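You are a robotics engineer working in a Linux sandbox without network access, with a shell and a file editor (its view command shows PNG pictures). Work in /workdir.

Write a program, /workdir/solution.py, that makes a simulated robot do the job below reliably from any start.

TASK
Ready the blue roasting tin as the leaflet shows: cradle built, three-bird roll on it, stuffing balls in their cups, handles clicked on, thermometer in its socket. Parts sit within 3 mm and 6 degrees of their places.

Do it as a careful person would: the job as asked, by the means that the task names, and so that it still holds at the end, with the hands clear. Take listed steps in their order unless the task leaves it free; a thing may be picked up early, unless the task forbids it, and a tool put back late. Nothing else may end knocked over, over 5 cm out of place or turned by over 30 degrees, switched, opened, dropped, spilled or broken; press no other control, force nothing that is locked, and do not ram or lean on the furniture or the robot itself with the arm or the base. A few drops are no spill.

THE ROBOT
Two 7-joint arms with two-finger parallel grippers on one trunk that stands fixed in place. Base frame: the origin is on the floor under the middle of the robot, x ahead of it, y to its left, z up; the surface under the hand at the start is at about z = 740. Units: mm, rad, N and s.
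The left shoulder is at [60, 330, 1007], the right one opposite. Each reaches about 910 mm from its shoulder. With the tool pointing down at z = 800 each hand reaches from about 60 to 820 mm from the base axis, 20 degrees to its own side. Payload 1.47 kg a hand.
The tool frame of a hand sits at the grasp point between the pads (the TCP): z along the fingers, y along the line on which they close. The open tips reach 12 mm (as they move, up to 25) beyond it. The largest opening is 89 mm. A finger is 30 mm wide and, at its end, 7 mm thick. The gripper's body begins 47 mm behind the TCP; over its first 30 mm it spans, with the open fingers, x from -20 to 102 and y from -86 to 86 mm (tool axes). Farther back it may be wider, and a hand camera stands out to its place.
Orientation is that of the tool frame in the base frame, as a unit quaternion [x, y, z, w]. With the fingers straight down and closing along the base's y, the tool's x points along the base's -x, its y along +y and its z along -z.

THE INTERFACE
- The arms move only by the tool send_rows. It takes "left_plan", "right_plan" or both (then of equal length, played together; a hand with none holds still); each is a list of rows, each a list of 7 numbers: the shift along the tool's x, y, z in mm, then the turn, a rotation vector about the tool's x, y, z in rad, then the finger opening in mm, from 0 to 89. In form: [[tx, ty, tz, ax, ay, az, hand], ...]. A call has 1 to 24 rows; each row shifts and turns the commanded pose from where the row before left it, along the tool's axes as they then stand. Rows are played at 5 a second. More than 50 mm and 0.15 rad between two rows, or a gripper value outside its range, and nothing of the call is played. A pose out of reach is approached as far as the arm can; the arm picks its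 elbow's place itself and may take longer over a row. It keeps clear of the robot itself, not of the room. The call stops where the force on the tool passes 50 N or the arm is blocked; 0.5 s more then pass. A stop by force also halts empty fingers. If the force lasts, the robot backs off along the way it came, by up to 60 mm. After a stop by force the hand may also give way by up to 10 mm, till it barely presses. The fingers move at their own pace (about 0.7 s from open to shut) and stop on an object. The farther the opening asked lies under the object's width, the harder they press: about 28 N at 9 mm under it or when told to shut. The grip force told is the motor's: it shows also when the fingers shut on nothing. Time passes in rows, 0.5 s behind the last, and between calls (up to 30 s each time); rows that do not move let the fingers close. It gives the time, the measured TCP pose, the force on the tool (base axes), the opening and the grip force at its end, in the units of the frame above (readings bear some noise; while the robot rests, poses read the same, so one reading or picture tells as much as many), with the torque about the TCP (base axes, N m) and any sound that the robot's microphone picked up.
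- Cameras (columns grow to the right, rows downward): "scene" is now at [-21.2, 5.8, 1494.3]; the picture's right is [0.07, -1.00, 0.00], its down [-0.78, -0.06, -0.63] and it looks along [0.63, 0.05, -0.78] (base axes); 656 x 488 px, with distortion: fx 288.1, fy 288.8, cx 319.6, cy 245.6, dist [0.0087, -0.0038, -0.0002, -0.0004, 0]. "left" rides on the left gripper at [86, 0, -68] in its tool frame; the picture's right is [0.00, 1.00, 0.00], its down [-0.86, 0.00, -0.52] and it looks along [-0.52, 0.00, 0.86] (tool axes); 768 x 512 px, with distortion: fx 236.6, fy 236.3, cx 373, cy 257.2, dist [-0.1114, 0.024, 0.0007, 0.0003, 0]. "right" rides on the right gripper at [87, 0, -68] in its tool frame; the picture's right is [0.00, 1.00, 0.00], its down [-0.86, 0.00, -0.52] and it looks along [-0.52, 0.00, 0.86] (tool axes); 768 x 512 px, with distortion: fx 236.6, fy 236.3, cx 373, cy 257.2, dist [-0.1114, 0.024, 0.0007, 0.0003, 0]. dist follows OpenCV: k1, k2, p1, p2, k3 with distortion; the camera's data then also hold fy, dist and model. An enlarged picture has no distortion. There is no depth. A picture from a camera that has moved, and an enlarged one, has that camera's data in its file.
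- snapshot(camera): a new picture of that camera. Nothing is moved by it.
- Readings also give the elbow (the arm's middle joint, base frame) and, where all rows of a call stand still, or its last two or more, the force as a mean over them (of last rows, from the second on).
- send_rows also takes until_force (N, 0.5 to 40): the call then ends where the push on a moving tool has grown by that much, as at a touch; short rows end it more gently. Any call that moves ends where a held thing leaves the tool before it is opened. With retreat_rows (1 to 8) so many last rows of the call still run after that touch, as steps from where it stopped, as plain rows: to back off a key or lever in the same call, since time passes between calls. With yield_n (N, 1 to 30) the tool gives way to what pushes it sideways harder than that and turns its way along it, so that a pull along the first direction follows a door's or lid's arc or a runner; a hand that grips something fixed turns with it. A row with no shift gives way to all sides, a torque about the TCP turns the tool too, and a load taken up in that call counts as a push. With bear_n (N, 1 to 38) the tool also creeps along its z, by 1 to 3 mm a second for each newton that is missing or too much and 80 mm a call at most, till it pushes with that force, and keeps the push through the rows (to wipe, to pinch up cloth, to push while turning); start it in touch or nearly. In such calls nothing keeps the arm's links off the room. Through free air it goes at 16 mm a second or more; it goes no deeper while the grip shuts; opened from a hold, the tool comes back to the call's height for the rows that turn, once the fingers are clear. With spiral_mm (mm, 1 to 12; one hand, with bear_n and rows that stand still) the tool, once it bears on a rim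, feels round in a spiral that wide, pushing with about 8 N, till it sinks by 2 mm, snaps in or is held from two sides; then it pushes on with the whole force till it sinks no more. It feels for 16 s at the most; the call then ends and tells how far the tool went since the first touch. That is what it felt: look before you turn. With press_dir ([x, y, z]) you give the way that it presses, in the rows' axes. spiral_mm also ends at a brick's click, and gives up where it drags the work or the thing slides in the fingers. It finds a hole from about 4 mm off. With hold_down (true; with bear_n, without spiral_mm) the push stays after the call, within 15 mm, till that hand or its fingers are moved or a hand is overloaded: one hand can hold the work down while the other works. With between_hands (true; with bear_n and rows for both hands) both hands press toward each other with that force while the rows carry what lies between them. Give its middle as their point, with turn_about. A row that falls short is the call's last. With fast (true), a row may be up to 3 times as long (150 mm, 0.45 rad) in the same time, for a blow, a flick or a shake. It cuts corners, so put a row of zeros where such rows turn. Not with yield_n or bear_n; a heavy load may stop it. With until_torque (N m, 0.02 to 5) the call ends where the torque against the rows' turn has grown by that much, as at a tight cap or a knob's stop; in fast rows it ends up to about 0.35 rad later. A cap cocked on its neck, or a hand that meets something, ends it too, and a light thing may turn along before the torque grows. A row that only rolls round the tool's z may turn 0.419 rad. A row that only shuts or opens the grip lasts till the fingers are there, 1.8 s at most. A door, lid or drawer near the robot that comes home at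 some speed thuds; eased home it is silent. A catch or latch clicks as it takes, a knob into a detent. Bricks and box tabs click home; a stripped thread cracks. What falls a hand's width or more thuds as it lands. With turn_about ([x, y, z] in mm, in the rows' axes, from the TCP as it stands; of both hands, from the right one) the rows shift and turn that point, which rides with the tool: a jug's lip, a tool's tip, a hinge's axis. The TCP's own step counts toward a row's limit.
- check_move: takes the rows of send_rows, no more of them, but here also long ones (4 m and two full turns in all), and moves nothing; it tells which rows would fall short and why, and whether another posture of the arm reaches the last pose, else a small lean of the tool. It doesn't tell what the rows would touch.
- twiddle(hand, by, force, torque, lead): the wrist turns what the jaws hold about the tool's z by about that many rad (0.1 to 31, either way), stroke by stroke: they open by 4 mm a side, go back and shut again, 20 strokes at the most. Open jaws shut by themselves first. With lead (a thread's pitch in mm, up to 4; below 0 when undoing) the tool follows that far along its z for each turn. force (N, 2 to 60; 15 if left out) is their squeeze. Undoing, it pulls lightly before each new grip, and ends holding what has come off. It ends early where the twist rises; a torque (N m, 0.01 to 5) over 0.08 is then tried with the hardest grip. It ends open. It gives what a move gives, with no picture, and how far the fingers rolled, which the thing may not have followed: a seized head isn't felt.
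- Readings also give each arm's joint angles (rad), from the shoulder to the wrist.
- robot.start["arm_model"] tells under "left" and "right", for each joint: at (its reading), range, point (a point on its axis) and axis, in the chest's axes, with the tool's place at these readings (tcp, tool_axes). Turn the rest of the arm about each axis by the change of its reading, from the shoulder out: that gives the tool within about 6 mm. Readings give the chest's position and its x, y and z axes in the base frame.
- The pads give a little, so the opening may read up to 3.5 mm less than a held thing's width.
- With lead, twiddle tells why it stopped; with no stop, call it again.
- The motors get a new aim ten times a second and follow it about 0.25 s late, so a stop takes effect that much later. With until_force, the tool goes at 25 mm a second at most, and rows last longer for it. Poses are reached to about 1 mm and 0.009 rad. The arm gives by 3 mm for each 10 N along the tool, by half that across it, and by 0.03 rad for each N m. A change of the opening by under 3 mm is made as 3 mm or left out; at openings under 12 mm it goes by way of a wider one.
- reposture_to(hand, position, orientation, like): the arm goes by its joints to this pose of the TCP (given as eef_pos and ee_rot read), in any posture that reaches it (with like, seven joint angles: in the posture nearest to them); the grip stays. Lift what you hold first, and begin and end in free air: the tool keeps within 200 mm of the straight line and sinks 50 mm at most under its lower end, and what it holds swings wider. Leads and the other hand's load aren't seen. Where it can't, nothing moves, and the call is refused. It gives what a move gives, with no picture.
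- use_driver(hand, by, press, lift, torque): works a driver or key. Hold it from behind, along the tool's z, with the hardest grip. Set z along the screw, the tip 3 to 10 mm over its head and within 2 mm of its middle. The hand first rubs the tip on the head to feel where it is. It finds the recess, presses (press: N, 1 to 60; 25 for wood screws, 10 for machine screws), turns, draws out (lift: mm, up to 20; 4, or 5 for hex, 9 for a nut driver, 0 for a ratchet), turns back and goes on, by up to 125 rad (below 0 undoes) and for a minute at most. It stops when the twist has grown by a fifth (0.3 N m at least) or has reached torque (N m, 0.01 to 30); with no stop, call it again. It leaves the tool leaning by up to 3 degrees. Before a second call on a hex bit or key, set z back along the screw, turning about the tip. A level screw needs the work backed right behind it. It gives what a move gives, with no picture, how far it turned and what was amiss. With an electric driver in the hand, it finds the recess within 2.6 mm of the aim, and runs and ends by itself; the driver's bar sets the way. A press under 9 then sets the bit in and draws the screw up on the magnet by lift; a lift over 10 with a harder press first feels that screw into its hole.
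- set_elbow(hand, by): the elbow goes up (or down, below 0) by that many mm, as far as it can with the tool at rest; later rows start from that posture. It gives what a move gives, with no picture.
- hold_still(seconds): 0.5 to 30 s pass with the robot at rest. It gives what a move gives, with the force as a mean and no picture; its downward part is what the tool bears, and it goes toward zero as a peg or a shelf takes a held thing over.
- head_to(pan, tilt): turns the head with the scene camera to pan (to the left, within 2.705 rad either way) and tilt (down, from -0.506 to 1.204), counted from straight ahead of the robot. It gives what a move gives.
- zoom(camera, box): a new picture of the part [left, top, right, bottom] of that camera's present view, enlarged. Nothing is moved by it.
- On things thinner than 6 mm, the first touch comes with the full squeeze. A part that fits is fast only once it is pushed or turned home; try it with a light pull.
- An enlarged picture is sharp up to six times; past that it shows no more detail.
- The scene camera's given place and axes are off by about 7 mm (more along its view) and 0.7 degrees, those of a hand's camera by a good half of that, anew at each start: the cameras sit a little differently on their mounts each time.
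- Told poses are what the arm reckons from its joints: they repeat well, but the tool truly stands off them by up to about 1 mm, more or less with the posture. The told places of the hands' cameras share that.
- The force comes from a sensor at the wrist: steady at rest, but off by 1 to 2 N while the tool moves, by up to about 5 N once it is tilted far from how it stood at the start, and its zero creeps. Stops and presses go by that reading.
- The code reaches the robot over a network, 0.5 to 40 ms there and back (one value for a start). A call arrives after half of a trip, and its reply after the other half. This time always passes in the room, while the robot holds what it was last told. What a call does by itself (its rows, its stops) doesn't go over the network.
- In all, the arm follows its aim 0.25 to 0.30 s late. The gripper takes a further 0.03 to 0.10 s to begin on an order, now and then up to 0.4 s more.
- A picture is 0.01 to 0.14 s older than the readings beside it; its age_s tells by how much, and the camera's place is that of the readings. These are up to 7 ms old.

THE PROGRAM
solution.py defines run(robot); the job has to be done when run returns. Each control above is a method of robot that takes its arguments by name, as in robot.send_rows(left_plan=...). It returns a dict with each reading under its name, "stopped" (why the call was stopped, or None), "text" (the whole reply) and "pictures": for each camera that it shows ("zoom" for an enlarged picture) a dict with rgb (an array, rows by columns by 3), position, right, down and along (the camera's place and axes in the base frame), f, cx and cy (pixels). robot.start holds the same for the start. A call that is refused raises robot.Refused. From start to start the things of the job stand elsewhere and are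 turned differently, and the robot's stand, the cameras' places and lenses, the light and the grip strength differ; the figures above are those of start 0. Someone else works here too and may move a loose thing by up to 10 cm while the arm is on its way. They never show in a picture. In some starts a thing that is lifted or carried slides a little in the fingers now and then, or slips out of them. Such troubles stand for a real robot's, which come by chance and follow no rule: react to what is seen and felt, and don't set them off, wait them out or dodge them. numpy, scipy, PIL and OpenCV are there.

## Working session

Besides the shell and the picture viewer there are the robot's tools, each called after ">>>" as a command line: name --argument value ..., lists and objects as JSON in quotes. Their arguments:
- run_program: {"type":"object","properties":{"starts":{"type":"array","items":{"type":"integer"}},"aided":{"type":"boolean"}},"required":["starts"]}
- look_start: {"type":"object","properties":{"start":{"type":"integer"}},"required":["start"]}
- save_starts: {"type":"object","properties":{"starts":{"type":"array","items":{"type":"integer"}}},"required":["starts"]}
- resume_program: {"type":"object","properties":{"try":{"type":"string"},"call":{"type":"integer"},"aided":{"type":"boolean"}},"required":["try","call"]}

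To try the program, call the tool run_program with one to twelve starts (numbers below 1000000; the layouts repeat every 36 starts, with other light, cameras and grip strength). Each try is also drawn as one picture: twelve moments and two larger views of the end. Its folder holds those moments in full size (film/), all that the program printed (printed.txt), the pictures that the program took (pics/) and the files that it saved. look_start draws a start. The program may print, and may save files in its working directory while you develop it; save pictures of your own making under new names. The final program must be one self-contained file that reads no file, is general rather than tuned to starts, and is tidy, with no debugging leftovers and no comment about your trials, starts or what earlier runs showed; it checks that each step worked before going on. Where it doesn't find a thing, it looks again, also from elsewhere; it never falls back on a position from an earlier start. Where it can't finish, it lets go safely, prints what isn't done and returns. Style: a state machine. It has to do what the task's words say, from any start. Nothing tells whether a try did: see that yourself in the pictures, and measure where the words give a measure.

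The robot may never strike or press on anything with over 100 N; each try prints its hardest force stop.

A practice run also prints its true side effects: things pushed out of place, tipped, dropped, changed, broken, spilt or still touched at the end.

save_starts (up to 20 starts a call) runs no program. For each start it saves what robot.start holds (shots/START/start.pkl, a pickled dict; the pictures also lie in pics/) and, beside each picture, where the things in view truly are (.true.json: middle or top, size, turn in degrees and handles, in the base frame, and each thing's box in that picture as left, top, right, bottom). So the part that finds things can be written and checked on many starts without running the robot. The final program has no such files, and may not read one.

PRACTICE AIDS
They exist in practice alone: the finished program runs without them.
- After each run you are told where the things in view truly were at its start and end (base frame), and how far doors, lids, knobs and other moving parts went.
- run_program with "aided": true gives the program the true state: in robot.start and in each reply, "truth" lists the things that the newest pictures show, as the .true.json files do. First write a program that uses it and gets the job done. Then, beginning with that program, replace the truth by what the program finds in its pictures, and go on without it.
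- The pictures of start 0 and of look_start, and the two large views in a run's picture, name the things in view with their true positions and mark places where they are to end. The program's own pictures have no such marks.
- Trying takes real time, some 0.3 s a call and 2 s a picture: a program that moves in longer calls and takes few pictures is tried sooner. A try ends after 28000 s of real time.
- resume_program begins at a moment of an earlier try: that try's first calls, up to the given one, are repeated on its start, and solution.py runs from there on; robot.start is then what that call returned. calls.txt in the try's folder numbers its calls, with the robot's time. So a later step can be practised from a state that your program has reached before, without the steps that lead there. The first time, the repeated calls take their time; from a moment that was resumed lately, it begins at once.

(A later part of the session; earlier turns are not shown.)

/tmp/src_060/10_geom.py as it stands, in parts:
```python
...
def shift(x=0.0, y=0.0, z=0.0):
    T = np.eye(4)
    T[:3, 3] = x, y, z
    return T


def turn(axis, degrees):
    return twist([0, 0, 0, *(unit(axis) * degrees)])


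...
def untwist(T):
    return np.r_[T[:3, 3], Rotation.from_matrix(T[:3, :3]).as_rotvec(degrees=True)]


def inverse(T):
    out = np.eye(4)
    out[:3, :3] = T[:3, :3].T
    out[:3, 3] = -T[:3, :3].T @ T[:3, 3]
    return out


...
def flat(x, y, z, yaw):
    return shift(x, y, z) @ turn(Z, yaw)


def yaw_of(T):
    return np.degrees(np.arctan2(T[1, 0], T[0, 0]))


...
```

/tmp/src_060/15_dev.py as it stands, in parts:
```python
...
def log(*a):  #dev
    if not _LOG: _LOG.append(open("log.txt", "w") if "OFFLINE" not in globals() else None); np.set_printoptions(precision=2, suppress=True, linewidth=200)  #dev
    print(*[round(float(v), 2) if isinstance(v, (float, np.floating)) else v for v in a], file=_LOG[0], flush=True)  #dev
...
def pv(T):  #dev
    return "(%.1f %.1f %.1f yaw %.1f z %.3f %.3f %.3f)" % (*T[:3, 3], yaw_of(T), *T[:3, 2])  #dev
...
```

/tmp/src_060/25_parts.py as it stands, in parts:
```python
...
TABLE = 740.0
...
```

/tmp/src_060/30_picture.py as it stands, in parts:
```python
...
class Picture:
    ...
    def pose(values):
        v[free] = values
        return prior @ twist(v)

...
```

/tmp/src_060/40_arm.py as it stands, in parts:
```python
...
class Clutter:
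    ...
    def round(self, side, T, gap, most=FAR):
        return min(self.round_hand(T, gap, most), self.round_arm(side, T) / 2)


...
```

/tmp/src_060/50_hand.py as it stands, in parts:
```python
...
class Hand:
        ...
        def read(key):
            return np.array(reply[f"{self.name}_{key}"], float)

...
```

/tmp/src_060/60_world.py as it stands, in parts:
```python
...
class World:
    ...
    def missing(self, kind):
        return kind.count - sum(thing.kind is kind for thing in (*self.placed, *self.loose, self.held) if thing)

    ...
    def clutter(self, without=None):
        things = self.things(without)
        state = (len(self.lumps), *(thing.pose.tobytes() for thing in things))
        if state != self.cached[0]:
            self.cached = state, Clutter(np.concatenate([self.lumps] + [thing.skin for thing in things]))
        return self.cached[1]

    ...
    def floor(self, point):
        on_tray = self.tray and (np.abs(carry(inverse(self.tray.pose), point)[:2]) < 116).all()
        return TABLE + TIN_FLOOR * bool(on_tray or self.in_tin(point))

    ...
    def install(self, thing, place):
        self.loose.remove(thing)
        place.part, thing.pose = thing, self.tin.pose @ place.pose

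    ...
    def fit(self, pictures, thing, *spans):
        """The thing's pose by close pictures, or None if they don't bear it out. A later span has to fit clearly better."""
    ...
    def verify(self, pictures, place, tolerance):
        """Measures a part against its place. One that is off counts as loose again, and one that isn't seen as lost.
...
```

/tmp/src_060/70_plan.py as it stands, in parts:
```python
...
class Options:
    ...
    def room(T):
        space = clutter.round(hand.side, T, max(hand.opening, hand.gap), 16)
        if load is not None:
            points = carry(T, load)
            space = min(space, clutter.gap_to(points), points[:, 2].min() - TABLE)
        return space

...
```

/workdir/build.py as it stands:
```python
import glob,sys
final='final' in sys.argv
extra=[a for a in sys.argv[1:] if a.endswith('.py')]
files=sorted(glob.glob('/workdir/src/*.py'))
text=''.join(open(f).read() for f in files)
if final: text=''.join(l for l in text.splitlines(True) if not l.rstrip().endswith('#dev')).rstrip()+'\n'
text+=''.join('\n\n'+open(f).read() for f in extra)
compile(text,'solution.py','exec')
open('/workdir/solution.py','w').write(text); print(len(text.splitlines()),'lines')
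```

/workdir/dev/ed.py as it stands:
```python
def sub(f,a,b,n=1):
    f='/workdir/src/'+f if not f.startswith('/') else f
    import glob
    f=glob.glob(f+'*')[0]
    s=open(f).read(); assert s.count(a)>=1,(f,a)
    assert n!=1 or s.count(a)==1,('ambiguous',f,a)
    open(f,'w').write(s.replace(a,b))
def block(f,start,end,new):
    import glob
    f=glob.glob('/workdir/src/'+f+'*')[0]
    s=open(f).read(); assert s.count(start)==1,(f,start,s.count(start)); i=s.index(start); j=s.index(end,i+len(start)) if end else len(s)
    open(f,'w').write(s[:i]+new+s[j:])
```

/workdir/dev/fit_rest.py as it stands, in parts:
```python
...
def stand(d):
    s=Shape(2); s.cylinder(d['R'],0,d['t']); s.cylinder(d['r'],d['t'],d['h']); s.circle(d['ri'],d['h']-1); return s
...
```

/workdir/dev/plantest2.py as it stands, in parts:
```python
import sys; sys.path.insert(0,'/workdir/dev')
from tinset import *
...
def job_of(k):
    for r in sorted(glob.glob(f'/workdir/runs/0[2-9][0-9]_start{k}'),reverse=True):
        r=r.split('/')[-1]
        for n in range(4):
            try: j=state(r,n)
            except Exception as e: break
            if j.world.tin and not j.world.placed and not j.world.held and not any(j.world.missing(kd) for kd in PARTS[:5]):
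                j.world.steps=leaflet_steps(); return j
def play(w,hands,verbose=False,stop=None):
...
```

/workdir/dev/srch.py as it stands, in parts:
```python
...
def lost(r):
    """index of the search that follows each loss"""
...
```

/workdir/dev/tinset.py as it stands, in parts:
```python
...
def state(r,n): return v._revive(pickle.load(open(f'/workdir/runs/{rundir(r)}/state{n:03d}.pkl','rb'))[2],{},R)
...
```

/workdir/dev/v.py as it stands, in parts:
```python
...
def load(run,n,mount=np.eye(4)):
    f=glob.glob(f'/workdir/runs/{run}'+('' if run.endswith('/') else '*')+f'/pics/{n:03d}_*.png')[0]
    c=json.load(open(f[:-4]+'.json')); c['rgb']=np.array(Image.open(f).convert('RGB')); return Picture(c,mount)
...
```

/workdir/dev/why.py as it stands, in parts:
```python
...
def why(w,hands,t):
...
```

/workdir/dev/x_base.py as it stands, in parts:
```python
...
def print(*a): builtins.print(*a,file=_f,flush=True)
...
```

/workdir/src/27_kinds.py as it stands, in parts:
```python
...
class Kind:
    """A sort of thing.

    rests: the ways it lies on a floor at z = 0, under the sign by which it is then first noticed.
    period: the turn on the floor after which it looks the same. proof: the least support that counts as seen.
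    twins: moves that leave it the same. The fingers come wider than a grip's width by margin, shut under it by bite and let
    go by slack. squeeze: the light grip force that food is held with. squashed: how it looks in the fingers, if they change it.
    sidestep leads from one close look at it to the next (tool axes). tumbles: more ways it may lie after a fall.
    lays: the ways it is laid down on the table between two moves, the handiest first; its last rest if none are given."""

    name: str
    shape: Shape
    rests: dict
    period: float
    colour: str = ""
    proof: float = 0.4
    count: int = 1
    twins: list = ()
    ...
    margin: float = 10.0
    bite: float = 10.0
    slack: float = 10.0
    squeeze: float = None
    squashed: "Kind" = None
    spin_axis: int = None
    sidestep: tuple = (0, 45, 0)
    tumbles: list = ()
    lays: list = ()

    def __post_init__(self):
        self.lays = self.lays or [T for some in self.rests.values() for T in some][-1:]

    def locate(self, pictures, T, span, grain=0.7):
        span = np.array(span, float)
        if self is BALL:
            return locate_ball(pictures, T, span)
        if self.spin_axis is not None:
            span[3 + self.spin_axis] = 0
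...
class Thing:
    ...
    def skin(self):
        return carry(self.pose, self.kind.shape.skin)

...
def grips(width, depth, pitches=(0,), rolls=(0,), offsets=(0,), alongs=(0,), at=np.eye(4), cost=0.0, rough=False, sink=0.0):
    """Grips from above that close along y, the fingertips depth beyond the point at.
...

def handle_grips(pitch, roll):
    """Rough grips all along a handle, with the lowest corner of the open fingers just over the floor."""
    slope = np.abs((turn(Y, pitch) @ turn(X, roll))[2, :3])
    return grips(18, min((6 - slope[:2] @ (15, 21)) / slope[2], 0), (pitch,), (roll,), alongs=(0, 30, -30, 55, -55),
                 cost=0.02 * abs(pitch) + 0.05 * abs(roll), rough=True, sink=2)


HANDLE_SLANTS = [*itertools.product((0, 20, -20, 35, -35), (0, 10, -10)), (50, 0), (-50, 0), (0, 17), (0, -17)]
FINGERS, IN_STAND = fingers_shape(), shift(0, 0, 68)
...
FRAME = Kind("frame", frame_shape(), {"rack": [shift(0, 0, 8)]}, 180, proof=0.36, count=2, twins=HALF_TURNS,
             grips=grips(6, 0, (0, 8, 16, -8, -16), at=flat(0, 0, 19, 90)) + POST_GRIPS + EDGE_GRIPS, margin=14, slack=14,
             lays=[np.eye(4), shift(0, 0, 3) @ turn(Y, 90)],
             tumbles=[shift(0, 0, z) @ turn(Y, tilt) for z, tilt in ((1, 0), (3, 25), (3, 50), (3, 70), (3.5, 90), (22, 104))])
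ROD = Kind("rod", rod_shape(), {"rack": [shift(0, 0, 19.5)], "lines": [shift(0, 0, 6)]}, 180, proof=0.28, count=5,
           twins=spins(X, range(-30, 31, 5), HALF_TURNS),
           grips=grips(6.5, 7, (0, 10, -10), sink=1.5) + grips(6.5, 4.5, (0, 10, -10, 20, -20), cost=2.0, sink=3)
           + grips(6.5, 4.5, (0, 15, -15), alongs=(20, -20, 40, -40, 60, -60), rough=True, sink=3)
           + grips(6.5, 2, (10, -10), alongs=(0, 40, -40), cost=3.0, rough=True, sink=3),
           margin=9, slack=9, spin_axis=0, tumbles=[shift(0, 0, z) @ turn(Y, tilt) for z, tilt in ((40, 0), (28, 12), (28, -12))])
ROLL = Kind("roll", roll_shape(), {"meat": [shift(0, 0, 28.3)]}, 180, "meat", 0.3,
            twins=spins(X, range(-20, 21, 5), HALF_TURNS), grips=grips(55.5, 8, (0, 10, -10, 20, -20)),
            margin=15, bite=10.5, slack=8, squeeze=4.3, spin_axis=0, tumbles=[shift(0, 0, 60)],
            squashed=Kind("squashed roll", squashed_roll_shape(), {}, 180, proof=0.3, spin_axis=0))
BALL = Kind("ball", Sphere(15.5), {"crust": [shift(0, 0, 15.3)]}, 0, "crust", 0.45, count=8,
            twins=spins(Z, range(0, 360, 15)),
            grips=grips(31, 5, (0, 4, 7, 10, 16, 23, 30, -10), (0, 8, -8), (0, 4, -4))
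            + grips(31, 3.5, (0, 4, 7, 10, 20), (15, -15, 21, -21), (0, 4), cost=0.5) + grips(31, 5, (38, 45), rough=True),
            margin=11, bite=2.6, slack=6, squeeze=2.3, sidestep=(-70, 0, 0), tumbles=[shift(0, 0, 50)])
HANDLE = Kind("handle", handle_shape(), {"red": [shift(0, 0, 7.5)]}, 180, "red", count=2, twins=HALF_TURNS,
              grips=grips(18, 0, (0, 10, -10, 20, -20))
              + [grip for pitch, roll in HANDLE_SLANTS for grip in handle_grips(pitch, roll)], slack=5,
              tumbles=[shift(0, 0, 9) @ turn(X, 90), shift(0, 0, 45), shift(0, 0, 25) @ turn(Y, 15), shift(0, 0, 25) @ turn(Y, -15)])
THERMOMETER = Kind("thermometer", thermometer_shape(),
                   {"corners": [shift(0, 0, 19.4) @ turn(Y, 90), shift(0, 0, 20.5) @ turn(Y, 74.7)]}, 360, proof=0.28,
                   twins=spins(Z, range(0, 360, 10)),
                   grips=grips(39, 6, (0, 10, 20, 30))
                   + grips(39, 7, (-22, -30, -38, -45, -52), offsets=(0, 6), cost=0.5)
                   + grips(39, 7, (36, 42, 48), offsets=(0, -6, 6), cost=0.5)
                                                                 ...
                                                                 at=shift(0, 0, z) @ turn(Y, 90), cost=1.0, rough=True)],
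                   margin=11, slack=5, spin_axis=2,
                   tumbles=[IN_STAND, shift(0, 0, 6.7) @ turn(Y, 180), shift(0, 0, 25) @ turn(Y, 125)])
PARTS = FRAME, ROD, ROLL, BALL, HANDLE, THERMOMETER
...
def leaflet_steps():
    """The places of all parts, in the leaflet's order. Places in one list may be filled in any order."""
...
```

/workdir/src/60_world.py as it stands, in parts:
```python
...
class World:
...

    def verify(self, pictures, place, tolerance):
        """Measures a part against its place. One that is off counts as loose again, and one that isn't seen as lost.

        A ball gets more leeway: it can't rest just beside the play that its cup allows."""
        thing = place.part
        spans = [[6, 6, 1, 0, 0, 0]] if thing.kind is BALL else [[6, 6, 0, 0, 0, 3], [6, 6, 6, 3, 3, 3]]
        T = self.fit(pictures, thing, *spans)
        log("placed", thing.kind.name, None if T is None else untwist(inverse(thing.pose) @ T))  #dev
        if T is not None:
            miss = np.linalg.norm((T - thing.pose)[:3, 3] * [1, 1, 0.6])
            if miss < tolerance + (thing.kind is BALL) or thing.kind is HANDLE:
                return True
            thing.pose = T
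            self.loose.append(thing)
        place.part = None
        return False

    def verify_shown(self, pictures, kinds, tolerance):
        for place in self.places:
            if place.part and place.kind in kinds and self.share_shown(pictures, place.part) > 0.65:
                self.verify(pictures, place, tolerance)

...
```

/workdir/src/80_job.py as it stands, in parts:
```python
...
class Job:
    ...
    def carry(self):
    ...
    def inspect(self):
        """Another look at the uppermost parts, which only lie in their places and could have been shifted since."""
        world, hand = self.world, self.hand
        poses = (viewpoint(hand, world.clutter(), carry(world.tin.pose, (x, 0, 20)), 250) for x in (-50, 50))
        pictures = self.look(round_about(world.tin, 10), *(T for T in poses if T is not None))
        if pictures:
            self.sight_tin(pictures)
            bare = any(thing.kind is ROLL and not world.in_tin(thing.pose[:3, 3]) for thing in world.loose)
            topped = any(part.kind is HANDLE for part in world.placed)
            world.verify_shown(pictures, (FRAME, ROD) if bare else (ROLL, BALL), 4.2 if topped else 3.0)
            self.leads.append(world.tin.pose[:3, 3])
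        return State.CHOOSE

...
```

```bash
cd /workdir; cat > /tmp/e2.py <<'E'
import sys; sys.path.insert(0,'/workdir/dev')
from ed import *
block('27_','def handle_grips','HANDLE_SLANTS =','''def handle_grips(pitch, roll):
    """Rough grips all along a handle, with the lowest corner of the open fingers just over the floor."""
    slope = np.abs((turn(Y, pitch) @ turn(X, roll))[2, :3])
    return grips(18, min((6 - slope[:2] @ (15, 21)) / slope[2], 0), (pitch,), (roll,), alongs=(0, 28, -28, 52, -52),
                 at=shift(pitch / 3), cost=0.02 * abs(pitch) + 0.05 * abs(roll), rough=True, sink=2)


''')
block('60_','    def verify(self','    def verify_shown','''    def verify(self, pictures, place, tolerance):
        """Measures a part against its place. One that is off counts as loose again, and one that isn't seen as lost."""
        thing = place.part
        spans = [[6, 6, 1, 0, 0, 0]] if thing.kind is BALL else [[6, 6, 0, 0, 0, 3], [6, 6, 6, 3, 3, 3]]
        T = self.fit(pictures, thing, *spans)
        log("placed", thing.kind.name, None if T is None else untwist(inverse(thing.pose) @ T))  #dev
        if T is not None:
            if np.linalg.norm((T - thing.pose)[:3, 3] * [1, 1, 0.6]) < tolerance + thing.kind.leeway:
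                return True
            thing.pose = T
            self.loose.append(thing)
        place.part = None
        return False

''')
sub('27_','''    lays: the ways it is laid down on the table between two moves, the handiest first; its last rest if none are given."""''',
'''    lays: the ways it is laid down on the table between two moves, the handiest first; its last rest if none are given.
    leeway: how much farther than usual it may seem off its place, where it is hard to measure or its seat holds it."""''')
sub('27_','''    lays: list = ()
''','''    lays: list = ()
    leeway: float = 0.0
''')
sub('27_','squeeze=4.3, spin_axis=0,','squeeze=4.3, spin_axis=0, leeway=1.2,')
sub('27_','squeeze=2.3, sidestep=(-70, 0, 0),','squeeze=2.3, sidestep=(-70, 0, 0), leeway=1.0,')
sub('27_','for grip in handle_grips(pitch, roll)], slack=5,','for grip in handle_grips(pitch, roll)], slack=5, leeway=np.inf,')
sub('27_','margin=11, slack=5, spin_axis=2,','margin=11, slack=5, spin_axis=2, leeway=1.5,')
sub('80_','(FRAME, ROD) if bare else (ROLL, BALL), 4.2 if topped else 3.0)','(FRAME, ROD) if bare else (ROLL, BALL), 4.2 if topped else 3.0)')
E
python3 /tmp/e2.py; python3 build.py; cat > /tmp/t2.py <<'E'
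import sys; sys.path.insert(0,'/workdir/dev')
from plantest2 import *
J={}
for k in range(36):
    j=job_of(k)
    if not j: print(k,'none'); continue
    w=j.world; r=w.room.pose[:2,3]
    f=lambda t:'(%4.0f %4.0f %4.0f)'%(*(t.pose[:2,3]-r),yaw_of(t.pose))
    print(k,'room',r.round(),'tin',f(w.tin),'H',*[f(t) for t in w.loose if t.kind is HANDLE],'T',*[f(t) for t in w.loose if t.kind is THERMOMETER],'R',*[f(t) for t in w.loose if t.kind is ROLL])
E
python3 /tmp/t2.py
```

```text
2508 lines
0 room [282. 512.] tin ( 383 -452  -90) H ( 219  -87   16) ( 306 -142    2) T R ( 453 -766   90)
1 room [178. 615.] tin ( 256 -427  -11) H ( 323  -89   11) ( 327 -143   -0) T R ( 451 -757   90)
2 room [179. 516.] tin ( 386 -456  -90) H ( 250 -117  165) ( 190  -50  172) T R ( 454 -757   90)
3 room [179. 614.] tin ( 339 -456    1) H ( 277 -112  175) ( 214  -53   13) T R ( 449 -755   90)
4 room [180. 516.] tin ( 385 -456  -90) H ( 270  -99  172) ( 327 -144   -0) T R ( 455 -760   90)
5 room [181. 514.] tin ( 363 -451   90) H ( 304 -110   -2) ( 267  -65   -0) T R ( 454 -758   90)
6 room [230. 565.] tin ( 384 -455  -90) H ( 272  -54  165) ( 318 -107   -1) T R ( 470 -752   89)
7 room [231. 665.] tin ( 315 -490   -1) H ( 198 -308   -1) ( 292 -104   14) T R ( 448 -754   90)
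8 room [230. 515.] tin ( 384 -455  -90) H ( 296 -104  173) ( 142 -137  156) T R ( 450 -755   90)
9 room [232. 517.] tin ( 256 -456   99) H ( 318 -127  172) ( 323  -48   -0) T R ( 447 -757   89)
10 room [180. 564.] tin ( 342 -480 -169) H ( 275 -129  174) ( 164  -69   11) T R ( 450 -752   90)
11 room [282. 566.] tin ( 383 -456  -90) H ( 158 -121   61) ( 322  -45  173) T R ( 449 -757   89)
12 room [180. 517.] tin ( 384 -456  -90) H ( 312 -125  163) ( 200  -37   14) T R ( 449 -755   90)
13 room [178. 514.] tin ( 386 -454  -90) H ( 220 -152    2) ( 182  -70  168) T R ( 454 -757   90)
14 room [231. 515.] tin ( 384 -455  -90) H ( 238 -375   93) ( 127 -209  133) T R ( 449 -755   90)
15 room [179. 566.] tin ( 385 -454  -90) H ( 258 -144   -2) ( 304  -74  158) T R ( 451 -755   90)
16 room [230. 614.] tin ( 352 -400   -1) H ( 300  -72   30) ( 326 -142    0) T R ( 456 -756   90)
17 room [181. 613.] tin ( 339 -461  172) H ( 130 -162  155) ( 286 -101   31) T R ( 448 -754   90)
18 room [182. 663.] tin ( 383 -453  -90) H ( 318 -139   -1) ( 142  -96    7) T R ( 449 -754   90)
19 room [280. 616.] tin ( 384 -456  -90) H ( 309  -88  173) ( 170 -223  153) T R ( 448 -756   90)
20 room [181. 516.] tin ( 384 -455  -90) H ( 310  -82    8) ( 181  -32    2) T R ( 455 -767   87)
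21 room [181. 613.] tin ( 384 -453  -90) H ( 325 -100    1) ( 252  -57  177) T R ( 449 -753   90)
22 room [181. 566.] tin ( 384 -456  -90) H ( 164 -163  133) ( 326 -117  172) T R ( 453 -756   90)
23 room [181. 563.] tin ( 233 -439    8) H ( 131 -234   18) ( 275  -53  146) T R ( 449 -752   90)
24 room [232. 615.] tin ( 383 -454  -90) H ( 233 -140   14) ( 166  -59    7) T R ( 448 -754   90)
25 none
26 room [232. 614.] tin ( 383 -454  -90) H ( 287 -122    1) ( 180  -65    4) T R ( 449 -757   90)
27 room [181. 615.] tin ( 279 -456   80) H ( 172  -93   17) ( 333 -118  177) T R ( 448 -751   90)
28 room [179. 515.] tin ( 386 -455  -90) H ( 202 -316  115) ( 218  -88   10) T R ( 452 -757   90)
29 room [231. 515.] tin ( 383 -455  -90) H ( 361 -158   89) ( 231 -109   10) T R ( 447 -752   90)
30 room [283. 514.] tin ( 382 -454  -90) H ( 313 -127  164) ( 184  -87   52) T R ( 468 -748   91)
31 room [231. 666.] tin ( 384 -456  -90) H ( 253  -87    2) ( 253 -163  178) T R ( 448 -756   90)
32 room [181. 565.] tin ( 255 -448 -173) H ( 133 -182   50) ( 330  -86   26) T R ( 448 -754   90)
33 room [183. 565.] tin ( 382 -454  -90) H ( 149 -206  145) ( 655 -154   14) T ( 571 -451  152) R ( 448 -755   90)
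34 none
35 room [231. 663.] tin ( 311 -436 -175) H ( 311 -148    2) ( 313  -60  159) T R ( 461 -742   93)
```

```bash
cd /workdir; cat > /tmp/t2.py <<'E'
import sys; sys.path.insert(0,'/workdir/dev')
from plantest2 import *
def full_job(k):
    for r in sorted(glob.glob(f'/workdir/runs/0[2-9][0-9]_start{k}')+glob.glob(f'/workdir/runs/0[2-9][0-9]_start{k+36}'),reverse=True):
        r=r.split('/')[-1]
        for n in range(16):
            try: j=state(r,n)
            except Exception as e: break
            if j.world.tin and not j.world.placed and not j.world.held and not any(j.world.missing(kd) for kd in PARTS):
                j.world.steps=leaflet_steps(); return r,n,j
    return None,None,None
if __name__=='__main__':
  out={}
  for k in range(36):
    r_,n,j=full_job(k)
    if not j: print(k,'none'); continue
    out[k]=(r_,n)
    w=j.world; r=w.room.pose[:2,3]
    f=lambda t:'(%4.0f %4.0f %4.0f)'%(*(t.pose[:2,3]-r),yaw_of(t.pose))
    g=lambda t:'(%3.0f %4.0f)'%(*(t.pose[:2,3]-r),)
    print(k,'T',*[f(t)+'z%.0f'%(t.pose[2,3]-740) for t in w.loose if t.kind is THERMOMETER],'racks',*[f(t) for t in w.racks.values()],'B',*[g(t) for t in w.loose if t.kind is BALL and w.floor(t.pose[:3,3])==TABLE])
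  pickle.dump(out,open('/workdir/dev/layouts.pkl','wb'))
E
python3 /tmp/t2.py
```

```text
0 T ( 496 -395   -7)z13 racks ( 292 -222   85) ( 494 -145   85) B (228 -834) (175 -707) (568 -741) (155 -793) (193 -587)
1 T ( 570 -603 -122)z19 racks ( 323 -221   98) ( 496 -150   84) B (168 -756) (197 -664) (197 -834) (610 -799) (479 -576)
2 T ( 528 -523   -7)z20 racks ( 328 -238   94) ( 497 -155   95) B (319 -823) (362 -733) (220 -606) (133 -617) (569 -819) (217 -833) (190 -447) (552 -701)
3 T ( 570 -487  148)z19 racks ( 250 -233  109) ( 479 -128   83) B (193 -623) (185 -697) (612 -727) (535 -653) (553 -727) (438 -603) (248 -725)
4 T ( 539 -351  -82)z20 racks ( 287 -220   99) ( 502 -177   88) B (122 -694) (149 -796) (184 -550) (578 -745) (638 -722)
5 T ( 563 -385 -141)z21 racks ( 319 -221   78) ( 490 -158   88) B (133 -713) (592 -703) (206 -673) (160 -615) (166 -869)
6 T ( 564 -359   38)z19 racks ( 269 -232   98) ( 497 -179   92) B (193 -752) (227 -667) (567 -722) (142 -673) (564 -644) (541 -810)
7 T ( 565 -438 -171)z20 racks ( 488 -154   89) B (117 -821) (593 -811) (156 -760) (209 -699) (542 -629) (556 -727)
8 T ( 555 -555  -90)z69 racks ( 301 -238   94) ( 479 -116  101) B (592 -692) (128 -660) (153 -817) (556 -643) (240 -657) (241 -719)
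9 T ( 603 -704  -70)z20 racks ( 314 -231   90) ( 493 -181   86) B (539 -641) (146 -723) (435 -406) (493 -487) (430 -484) (541 -808) (488 -603)
10 T ( 516 -309  173)z20 racks ( 260 -255  106) ( 492 -160   84) B (539 -749) (537 -662) (233 -659) (633 -674) (189 -838) (183 -750)
11 T ( 585 -378 -178)z20 racks ( 328 -187   93) ( 496 -121   88) B (157 -715) (223 -621) (571 -688) (555 -791) (162 -550) (198 -420)
12 T ( 514 -511 -105)z21 racks ( 329 -231  104) ( 491 -136   82) B (156 -566) (199 -887) (556 -660) (161 -657) (550 -730)
13 T ( 544 -567   90)z20 racks ( 281 -237   96) ( 505 -151   95) B (152 -683) (157 -490) (546 -787) (142 -842) (167 -554) (225 -521) (593 -698)
14 T ( 529 -473  -35)z19 racks ( 328 -229   91) ( 493 -177   91) B (124 -782) (120 -554) (205 -770) (180 -632) (182 -412) (652 -758)
15 T ( 531 -357  -88)z20 racks ( 240 -220   93) ( 494 -177   88) B (596 -708) (205 -576) (181 -753) (213 -686) (235 -440)
16 T ( 433 -566 -164)z20 racks ( 292 -219   90) ( 494 -131   93) B (134 -745) (561 -709) (181 -574) (537 -622)
17 T ( 553 -553  -60)z68 racks ( 315 -245  120) ( 492 -187   93) B (544 -760) (191 -746) (233 -645) (114 -799) (548 -660)
18 T ( 526 -433   60)z20 racks ( 294 -223   91) ( 499 -172   87) B (205 -767) (199 -400) (108 -702) (161 -598) (627 -767) (608 -674)
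19 T ( 557 -528 -128)z24 racks ( 324 -232   91) ( 487 -175   95) B (205 -945) (578 -722) (159 -655) (236 -741) (200 -510) (552 -464)
20 T ( 567 -455 -120)z18 racks ( 341 -174   94) ( 505 -181   89) B (376 -755) (316 -729) (312 -840) (390 -667) (199 -639) (548 -629) (172 -811) (221 -436)
21 T ( 548 -492   81)z19 racks ( 292 -187   84) ( 497 -169   87) B (229 -641) (618 -701) (160 -650) (587 -762) (523 -735)
22 T ( 561 -467  -52)z21 racks ( 331 -230   78) ( 493 -154   95) B (172 -716) (113 -750) (143 -609) (531 -797) (537 -695) (231 -518) (576 -674)
23 T ( 224 -635  -30)z20 racks ( 304 -236   95) ( 473 -153   96) B (539 -636) (221 -719) (233 -838) (434 -550) (606 -721)
24 T ( 458 -905  -53)z85 racks ( 251 -239   90) ( 500 -179   85) B (539 -769) (144 -853) (166 -636) (209 -413) (222 -484) (558 -651)
25 T ( 192 -434  -63)z19 racks ( 259 -232   90) ( 470 -171   92) B (590 -698) (173 -536) (224 -731) (140 -645)
26 T ( 610 -675   98)z19 racks ( 274 -240   88) ( 490 -171   82) B (229 -852) (548 -652) (134 -606) (136 -697) (154 -480) (558 -476)
27 T ( 475 -561 -119)z19 racks ( 269 -220   83) ( 496 -148   94) B (226 -844) (499 -440) (554 -652) (201 -670) (571 -745) (522 -818)
28 T ( 548 -484  149)z20 racks ( 313 -211   93) ( 471 -116   88) B (209 -776) (181 -844) (157 -626) (176 -457) (650 -672) (569 -707) (540 -640)
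29 T ( 528 -415 -105)z20 racks ( 202 -255   87) ( 502 -157   94) B (184 -824) (573 -702) (186 -514) (241 -713) (194 -672)
30 T ( 517 -584    1)z19 racks ( 326 -230   96) ( 499 -147   85) B (101 -653) (234 -658) (569 -671) (193 -599)
31 T ( 556 -428   62)z20 racks ( 266 -241   89) ( 494 -175   85) B (205 -715) (132 -797) (551 -747) (194 -805) (185 -445) (141 -559) (565 -688)
32 T ( 498 -304  -90)z20 racks ( 312 -195   90) ( 508 -125   91) B (204 -713) (282 -615) (202 -651) (483 -511) (225 -895) (572 -813) (471 -437) (544 -637)
33 T ( 571 -451  152)z19 racks ( 180 -360  101) ( 483 -149   95) B (544 -823) (544 -744) (169 -569) (534 -666) (184 -774)
34 T ( 511 -319  141)z19 racks ( 242 -274   83) ( 485 -142   87) B (597 -794) (177 -698) (620 -723) (189 -808) (483 -505) (130 -795) (486 -378)
35 T ( 504 -334  -15)z20 racks ( 293 -241   92) ( 493 -151   81) B (624 -751) (173 -842) (646 -692) (140 -628) (532 -436) (238 -659)
```

```bash
cd /workdir; cat > dev/mc.py <<'E'
import sys; sys.path.insert(0,'/workdir/dev')
from plantest2 import *
LAY=pickle.load(open('/workdir/dev/layouts.pkl','rb'))
def fresh(k):
    j=state(*LAY[k]); j.world.steps=leaflet_steps(); return j
def upto(w,kind):
    for pl in w.places:
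        if pl.kind is kind: return
        t=[t for t in w.loose if t.kind is pl.kind][0]; w.install(t,pl)
REG={'handle':((110,680),(-420,-25)),'ball':((100,660),(-950,-300)),'thermometer':((150,620),(-720,-280))}
def sample(kind,seed):
    rng=np.random.default_rng(seed); k=int(rng.integers(36)); j=fresh(k); w=j.world
    t=[t for t in w.loose if t.kind is kind][0]; cl=w.clutter(t); flatpts=cKDTree(cl.points[cl.points[:,2]<TABLE+40][:,:2])
    lay=[T for some in kind.rests.values() for T in some][-1]
    while True:
        p=w.room.pose[:2,3]+[rng.uniform(*r) for r in REG[kind.name]]
        t.pose=flat(*p,TABLE,rng.uniform(0,360))@lay
        if w.floor((*p,0))==TABLE and flatpts.query(t.skin[:,:2])[0].min()>12 and not any((carry(inverse(l.pose),t.skin)[:,0]>0).any() and (np.abs(carry(inverse(l.pose),t.skin)[:,1])<215).any() for l in w.leaflets): break
    upto(w,kind)
    return k,j,t
if __name__=='__main__':
  if sys.argv[1]=='all':
    for k in map(int,sys.argv[2:]):
        j=fresh(k); T0=time.time(); print(k,' '.join(play(j.world,list(j.world.hands))),round(time.time()-T0),flush=True)
  else:
    kind=[k for k in PARTS if k.name==sys.argv[1]][0]
    for seed in range(int(sys.argv[2]),int(sys.argv[3])):
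        k,j,t=sample(kind,seed); w=j.world; T0=time.time(); where='(%4.0f %4.0f %4.0f)'%(*(t.pose[:2,3]-w.room.pose[:2,3]),yaw_of(t.pose))
        print(seed,'L',k,where,' '.join(play(w,list(w.hands),stop=PARTS[PARTS.index(kind)+1] if kind is not THERMOMETER else None)),round(time.time()-T0),flush=True)
E
(timeout 560 python3 dev/mc.py all $(seq 0 2 35) > /tmp/a0.txt 2>&1 &); timeout 560 python3 dev/mc.py all $(seq 1 2 35) > /tmp/a1.txt 2>&1; sleep 5; cat /tmp/a0.txt /tmp/a1.txt | sort -n | cut -c1-250
```

```text
0 l l l l l l l r l r l l r r r r l l>rest90 l thermometer:NONE [775. 122. 753.][665. -69. 808.] 27
1 l l l l l l l l l l l l l l l r l l>rest90 l l>rest33 l 23
2 l l l l l l l r r r r l l r r r l l>drag(0,-28,78) l l>rest34 r 26
3 l l l l l l l l l l l l l r r r l>rest10 l l>drag(0,-28,-78) l l>rest34 r 31
4 l l l l l l l r r r r l r r r r l l>rest40 l l>rest34 r 25
5 l l l l l l l r r r r l r r r r l>rest40 l l>drag(0,-0,-83) l l>rest30 l 32
6 l l l l l l l r r l l l l r r r l>rest90 l l>drag(2,-0,83) l l>rest34 r 34
7 l l l l l l l l l l l l l l r r l l>rest10 l l>rest58 r 21
8 l l l l l l l r r r l l r r r r l l>rest90 l r 18
9 l l l l l l l r r r r l l r r r l l>drag(-0,-28,-78) l>rest10 l r>rest27 l 28
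10 l l l l l l l r r r l l l r r r l l>drag(0,-28,-78) l l 24
11 l l l l l l l r r l l l l r r r l l>drag(2,28,78) l>rest10 l l>rest31 r 25
12 l l l l l l l r r r r l r r r r l l>drag(-1,-28,-78) l>rest12 l l>rest60 r 30
13 l l l l l l l r r r r l l r r r l l>rest73 l l 18
14 l l l l l l l r r r l l l r r r r l l>rest39 r 20
15 l l l l l l l r r r l l r r r r l l>rest43 l l>rest34 r 22
16 l l l l l l l l l l l l r l r l l l>rest94 l thermometer:NONE [663.  48. 760.][711. 210. 808.] 25
17 l l l l l l l l l l l l r r r r l l>rest12 l l 25
18 l l l l l l l l l l l l l l r r l l>rest12 l l>rest39 r 25
19 l l l l l l l l l l l l r r l r l l>rest90 l l>rest34 r 20
20 l l l l l l l r r r l l l r r r l>rest94 l l>drag(-11,-28,-78) l>rest12 l l>rest35 r 27
21 l l l l l l l l l l l l l r r r l>rest10 l l>drag(0,25,69) l>rest10 l r 32
22 l l l l l l l r r r l l r r r r l l>rest10 l l>rest25 r 22
23 l l l l l l l r r r l l r r r r l l>rest43 l l 23
24 l l l l l l l l l l l l l l r r l l>drag(-0,-28,-78) l r 24
25 l l l l l l l r l r l l r r r r l l>drag(2,28,78) l>rest10 l r 21
26 l l l l l l l l l l l l l r r l l l>drag(0,-0,-83) l r>rest34 r 30
27 l l l l l l l l l l l l l r r r l>rest10 l l>rest14 l l 25
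28 l l l l l l l r r r r l l r r r l l>rest94 l r 18
29 l l l l l l l r r r l l l r r r l l>rest90 l l>rest40 r 22
30 l l l l l l l r l r l l r r r r l l>rest14 l r>rest26 r 22
31 l l l l l l l l l l l l l l r r l l>rest90 l l>rest27 r 19
32 l l l l l l l r r r l l l l r r l l>rest14 l l>rest25 l 25
33 l l l l l l l r r r l l r r r r l l>rest24 l l>rest33 r 29
34 l l l l l l l r r r l l l r r r l l>rest94 l l>rest27 l 26
35 l l l l l l l l l l l l l l r ball:NONE [878. -29. 755.][437. 303. 759.] l l>rest70 l l 29
```

```bash
cd /workdir; cat > /tmp/t3.py <<'E'
import sys; sys.path.insert(0,'/workdir/dev')
from mc import *
from why import why
j=fresh(35); w=j.world; print(LAY[35],pv(w.room.pose),[pv(l.pose) for l in w.leaflets],w.stand and pv(w.stand.pose))
print(play(w,list(w.hands),True,stop=HANDLE))
j=fresh(35); w=j.world; upto(w,BALL)
t=min((t for t in w.loose if t.kind is BALL),key=lambda t:np.linalg.norm(t.pose[:2,3]-(878,-29)))
w.loose=[u for u in w.loose if u.kind is not BALL or u is t]
why(w,j.hands,t)
L=w.lumps; print(L[np.linalg.norm(L[:,:2]-t.pose[:2,3],axis=1)<70][::10].round())
E
python3 /tmp/t3.py 2>&1 | awk '$0 !~ /inf/' | cut -c1-200 | tail -90
```

```text
('060_start35', 1) (231.4 663.4 740.0 yaw 0.0 z 0.000 0.000 1.000) ['(829.7 244.5 740.0 yaw -0.1 z 0.000 0.000 1.000)', '(817.0 -470.5 740.0 yaw -0.1 z 0.000 0.000 1.000)'] (782.7 113.8 740.0 yaw 0.0 
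frame l ( 525  398 792 y   2 l 0) ( 638  236 788 y -85 l 0) 0 0.1 0.2
frame l ( 524  446 792 y   2 l 0) ( 449  218 788 y -85 l 0) 0 0.1 0.2
rod l ( 661  523 777 y  81 l 0) ( 543  227 787 y   5 l 0) 0 0.6 0.4
rod l ( 692  518 777 y  81 l 0) ( 545  206 798 y   5 l 0) 0 0.7 0.3
rod l ( 724  513 777 y  81 l 0) ( 541  248 798 y   5 l 0) 0 0.6 0.3
rod l ( 754  508 777 y  81 l 5) ( 547  185 804 y   5 l 0) 0 0.8 0.3
rod l ( 784  503 777 y  81 l10) ( 539  268 804 y   5 l 0) 0 0.8 0.4
roll l ( 689  -79 786 y -87 l15) ( 543  227 817 y   5 l 0) 0 0.1 0.4
ball l ( 560  -65 779 y -30 l 0) ( 650  151 779 y -85 l 0) 0 1.3 0.2
ball l ( 762  228 775 y -45 l 4) ( 634  323 779 y -85 l 4) 9 1.5 0.3
ball l ( 469    4 775 y -45 l 0) ( 584  145 779 y -85 l 0) 0 0.6 0.3
ball l ( 372   35 775 y -45 l 0) ( 568  315 779 y -85 l 0) 0 1.0 0.3
ball l ( 404 -179 775 y -60 l 0) ( 518  138 779 y -85 l 0) 0 2.4 0.3
ball l ( 546 -134 779 y   0 l 0) ( 503  305 779 y -77 l 0) 1 2.4 0.3
ball r ( 849  -89 774 y  15 l30) ( 453  126 783 y  95 l30) 55 0.3 0.3
['l', 'l', 'l', 'l', 'l', 'l', 'l', 'l', 'l', 'l', 'l', 'l', 'l', 'l', 'r', 'ball:NONE', '[878. -29. 755.][437. 303. 759.]']
[]
```

```bash
cd /workdir; python3 /tmp/t3.py 2>&1 | tail -n +18 | cut -c1-200 | awk 'NR%4==1' | head -40; python3 - <<'E'
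import glob,cv2,numpy as np
fs=sorted(glob.glob('/workdir/runs/060_start35/pics/*_zoom.png'))
print(len(fs))
import re
L=open('/workdir/runs/060_start35/log.txt').read().split('\n')
for i,l in enumerate(L[:260]):
    if 'ball' in l or l.startswith('==') or l.startswith('leaflet') : print(i,l[:160])
E
```

```text
0   l ( 878  -29 775 y -90 l 0) [inf inf inf] 7.6 16.7
4   l ( 876  -34 775 y -75 l 8) [inf inf inf] 12.0 37.2
8   l ( 879  -34 775 y 135 l 8) [inf inf inf] 12.0 43.9
12   l ( 879  -32 775 y  45 l 9) [inf inf inf] 12.0 36.0
16   l ( 874  -29 775 y 135 l 9) [inf inf inf] 12.0 46.4
20   r ( 882  -34 774 y 135 l 7) [inf inf inf] 12.0 34.2
24   l ( 878  -33 775 y 135 l11) [inf inf inf] 10.9 52.4
28   r ( 877  -29 775 y 135 l10) [inf inf inf] 12.0 36.1
32   l ( 873  -35 774 y  31 l13) [inf inf inf] 8.1 64.0
36   l ( 873  -32 774 y  30 l16) [inf inf inf] 12.0 62.1
40   l ( 878  -32 775 y  31 l18) [inf inf inf] 9.0 73.5
44   l ( 880  -38 773 y 119 l18) [inf inf inf] 4.6 64.9
48   l ( 871  -34 773 y  17 l24) [inf inf inf] 4.0 87.6
52   l ( 877  -34 775 y 118 l24) [inf inf inf] 7.1 51.6
56   l ( 865  -33 770 y  15 l30) [inf inf inf] 2.9 71.7
60   l ( 868  -29 772 y  13 l31) [inf inf inf] 1.6 61.3
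64   l ( 873  -34 774 y-135 l10) [inf inf inf] 12.0 52.2
68   l ( 875  -28 775 y-106 l13) [inf inf inf] 10.9 51.2
72   l ( 878  -35 776 y   0 l15) [inf inf inf] 11.2 60.0
76   l ( 878  -37 775 y   0 l21) [inf inf inf] 5.8 69.5
80   l ( 876  -35 776 y   1 l16) [inf inf inf] 9.1 71.1
84   l ( 876  -37 775 y   1 l21) [inf inf inf] 3.7 76.9
88   l ( 875  -35 776 y   1 l17) [inf inf inf] 7.6 73.9
92   l ( 875  -37 775 y   1 l22) [inf inf inf] 2.3 84.2
96   l ( 874  -35 775 y   1 l18) [inf inf inf] 6.2 77.5
100   l ( 874  -37 775 y   2 l23) [inf inf inf] 0.9 92.8
104   l ( 871  -35 774 y   3 l25) [inf inf inf] 2.1 90.8
108   l ( 871  -37 774 y   4 l29) [inf inf inf] -3.0 93.5
112 R l ( 866  -32 771 y  15 l38) [inf inf inf] 4.3 61.5
151
2 == START
14 leaflet (829.0 248.0 740.0 yaw 0.6 z 0.000 0.000 1.000) 0.81
17 == CALIBRATE
77 == SURVEY
84 leaflet (829.7 244.5 740.0 yaw -0.1 z 0.000 0.000 1.000) 0.83
91 ball crust [0.76, 0.71, 0.72, 0.74, 0.66, 0.74, 0.7, 0.68, 0.37, 0.31, 0.31, 0.25, 0.24]
92   found ball (559.7 -64.8 759.3 yaw 0.0 z 0.000 0.000 1.000)
93   found ball (542.5 -134.4 759.3 yaw 0.0 z 0.000 0.000 1.000)
94   found ball (855.4 -87.8 755.3 yaw 0.0 z 0.000 0.000 1.000)
95   found ball (404.2 -178.6 755.3 yaw 0.0 z 0.000 0.000 1.000)
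96   found ball (877.8 -29.1 755.3 yaw 0.0 z 0.000 0.000 1.000)
97   found ball (371.7 35.2 755.3 yaw 0.0 z 0.000 0.000 1.000)
98   found ball (763.3 227.4 755.3 yaw 0.0 z 0.000 0.000 1.000)
99   found ball (469.4 4.3 755.3 yaw 0.0 z 0.000 0.000 1.000)
109 == CHOOSE
111 == CONFIRM
130 == CHOOSE
132 == CONFIRM
133 == CHOOSE
136 == AIM
147 == GRASP
160 == LIFT
170 == CARRY
183 == SEAT
203 == RECOVER
207 == SURVEY
219 leaflet (829.7 244.5 740.0 yaw -0.1 z 0.000 0.000 1.000) 0.83
222   in view ball (559.7 -64.8 759.3 yaw 0.0 z 0.000 0.000 1.000) 0.75
223   in view ball (542.5 -134.4 759.3 yaw 0.0 z 0.000 0.000 1.000) 0.74
224   in view ball (855.4 -87.8 755.3 yaw 0.0 z 0.000 0.000 1.000) 0.75
225   in view ball (404.2 -178.6 755.3 yaw 0.0 z 0.000 0.000 1.000) 0.72
226   in view ball (877.8 -29.1 755.3 yaw 0.0 z 0.000 0.000 1.000) 0.72
227   in view ball (371.7 35.2 755.3 yaw 0.0 z 0.000 0.000 1.000) 0.71
228   in view ball (763.3 227.4 755.3 yaw 0.0 z 0.000 0.000 1.000) 0.68
229   in view ball (469.4 4.3 755.3 yaw 0.0 z 0.000 0.000 1.000) 0.68
239 == CARRY
253 == SEAT
```

>>> look_start --start 35

```text
t: 0.0
left_eef_pos: [289.8, 658.3, 1092.3]
left_ee_rot: [0.0, 1.0, 0.0, 0.0]
left_ft_force: [0.0, 0.0, 0.0]
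left_wrist_torque: [0.0, 0.0, 0.0]
left_finger_gap: 88.8
left_gripper_force: 0.0
left_joint angles: [-0.538, -0.281, -0.358, 1.951, -0.098, 1.454, 2.271]
left_elbow: [20.9, 328.1, 1302.0]
right_eef_pos: [385.8, -67.9, 1082.6]
right_ee_rot: [0.0, 1.0, 0.0, 0.0]
right_ft_force: [0.0, 0.0, 0.0]
right_wrist_torque: [0.0, 0.0, 0.0]
right_finger_gap: 88.8
right_gripper_force: 0.1
right_joint angles: [0.648, -0.206, 0.026, 1.929, 0.005, 1.417, -2.468]
right_elbow: [52.1, -333.9, 1305.1]
chest position: [-0.2, 0.0, 1006.9]
chest axes: [[1.0, 0.0, 0.0], [0.0, 1.0, 0.0], [0.0, 0.0, 1.0]]
head pan, tilt: [0.25, 0.822]
pictures: runs/062_start35/pics/000_scene.png, runs/062_start35/pics/000_right.png, runs/062_start35/pics/000_left.png
```

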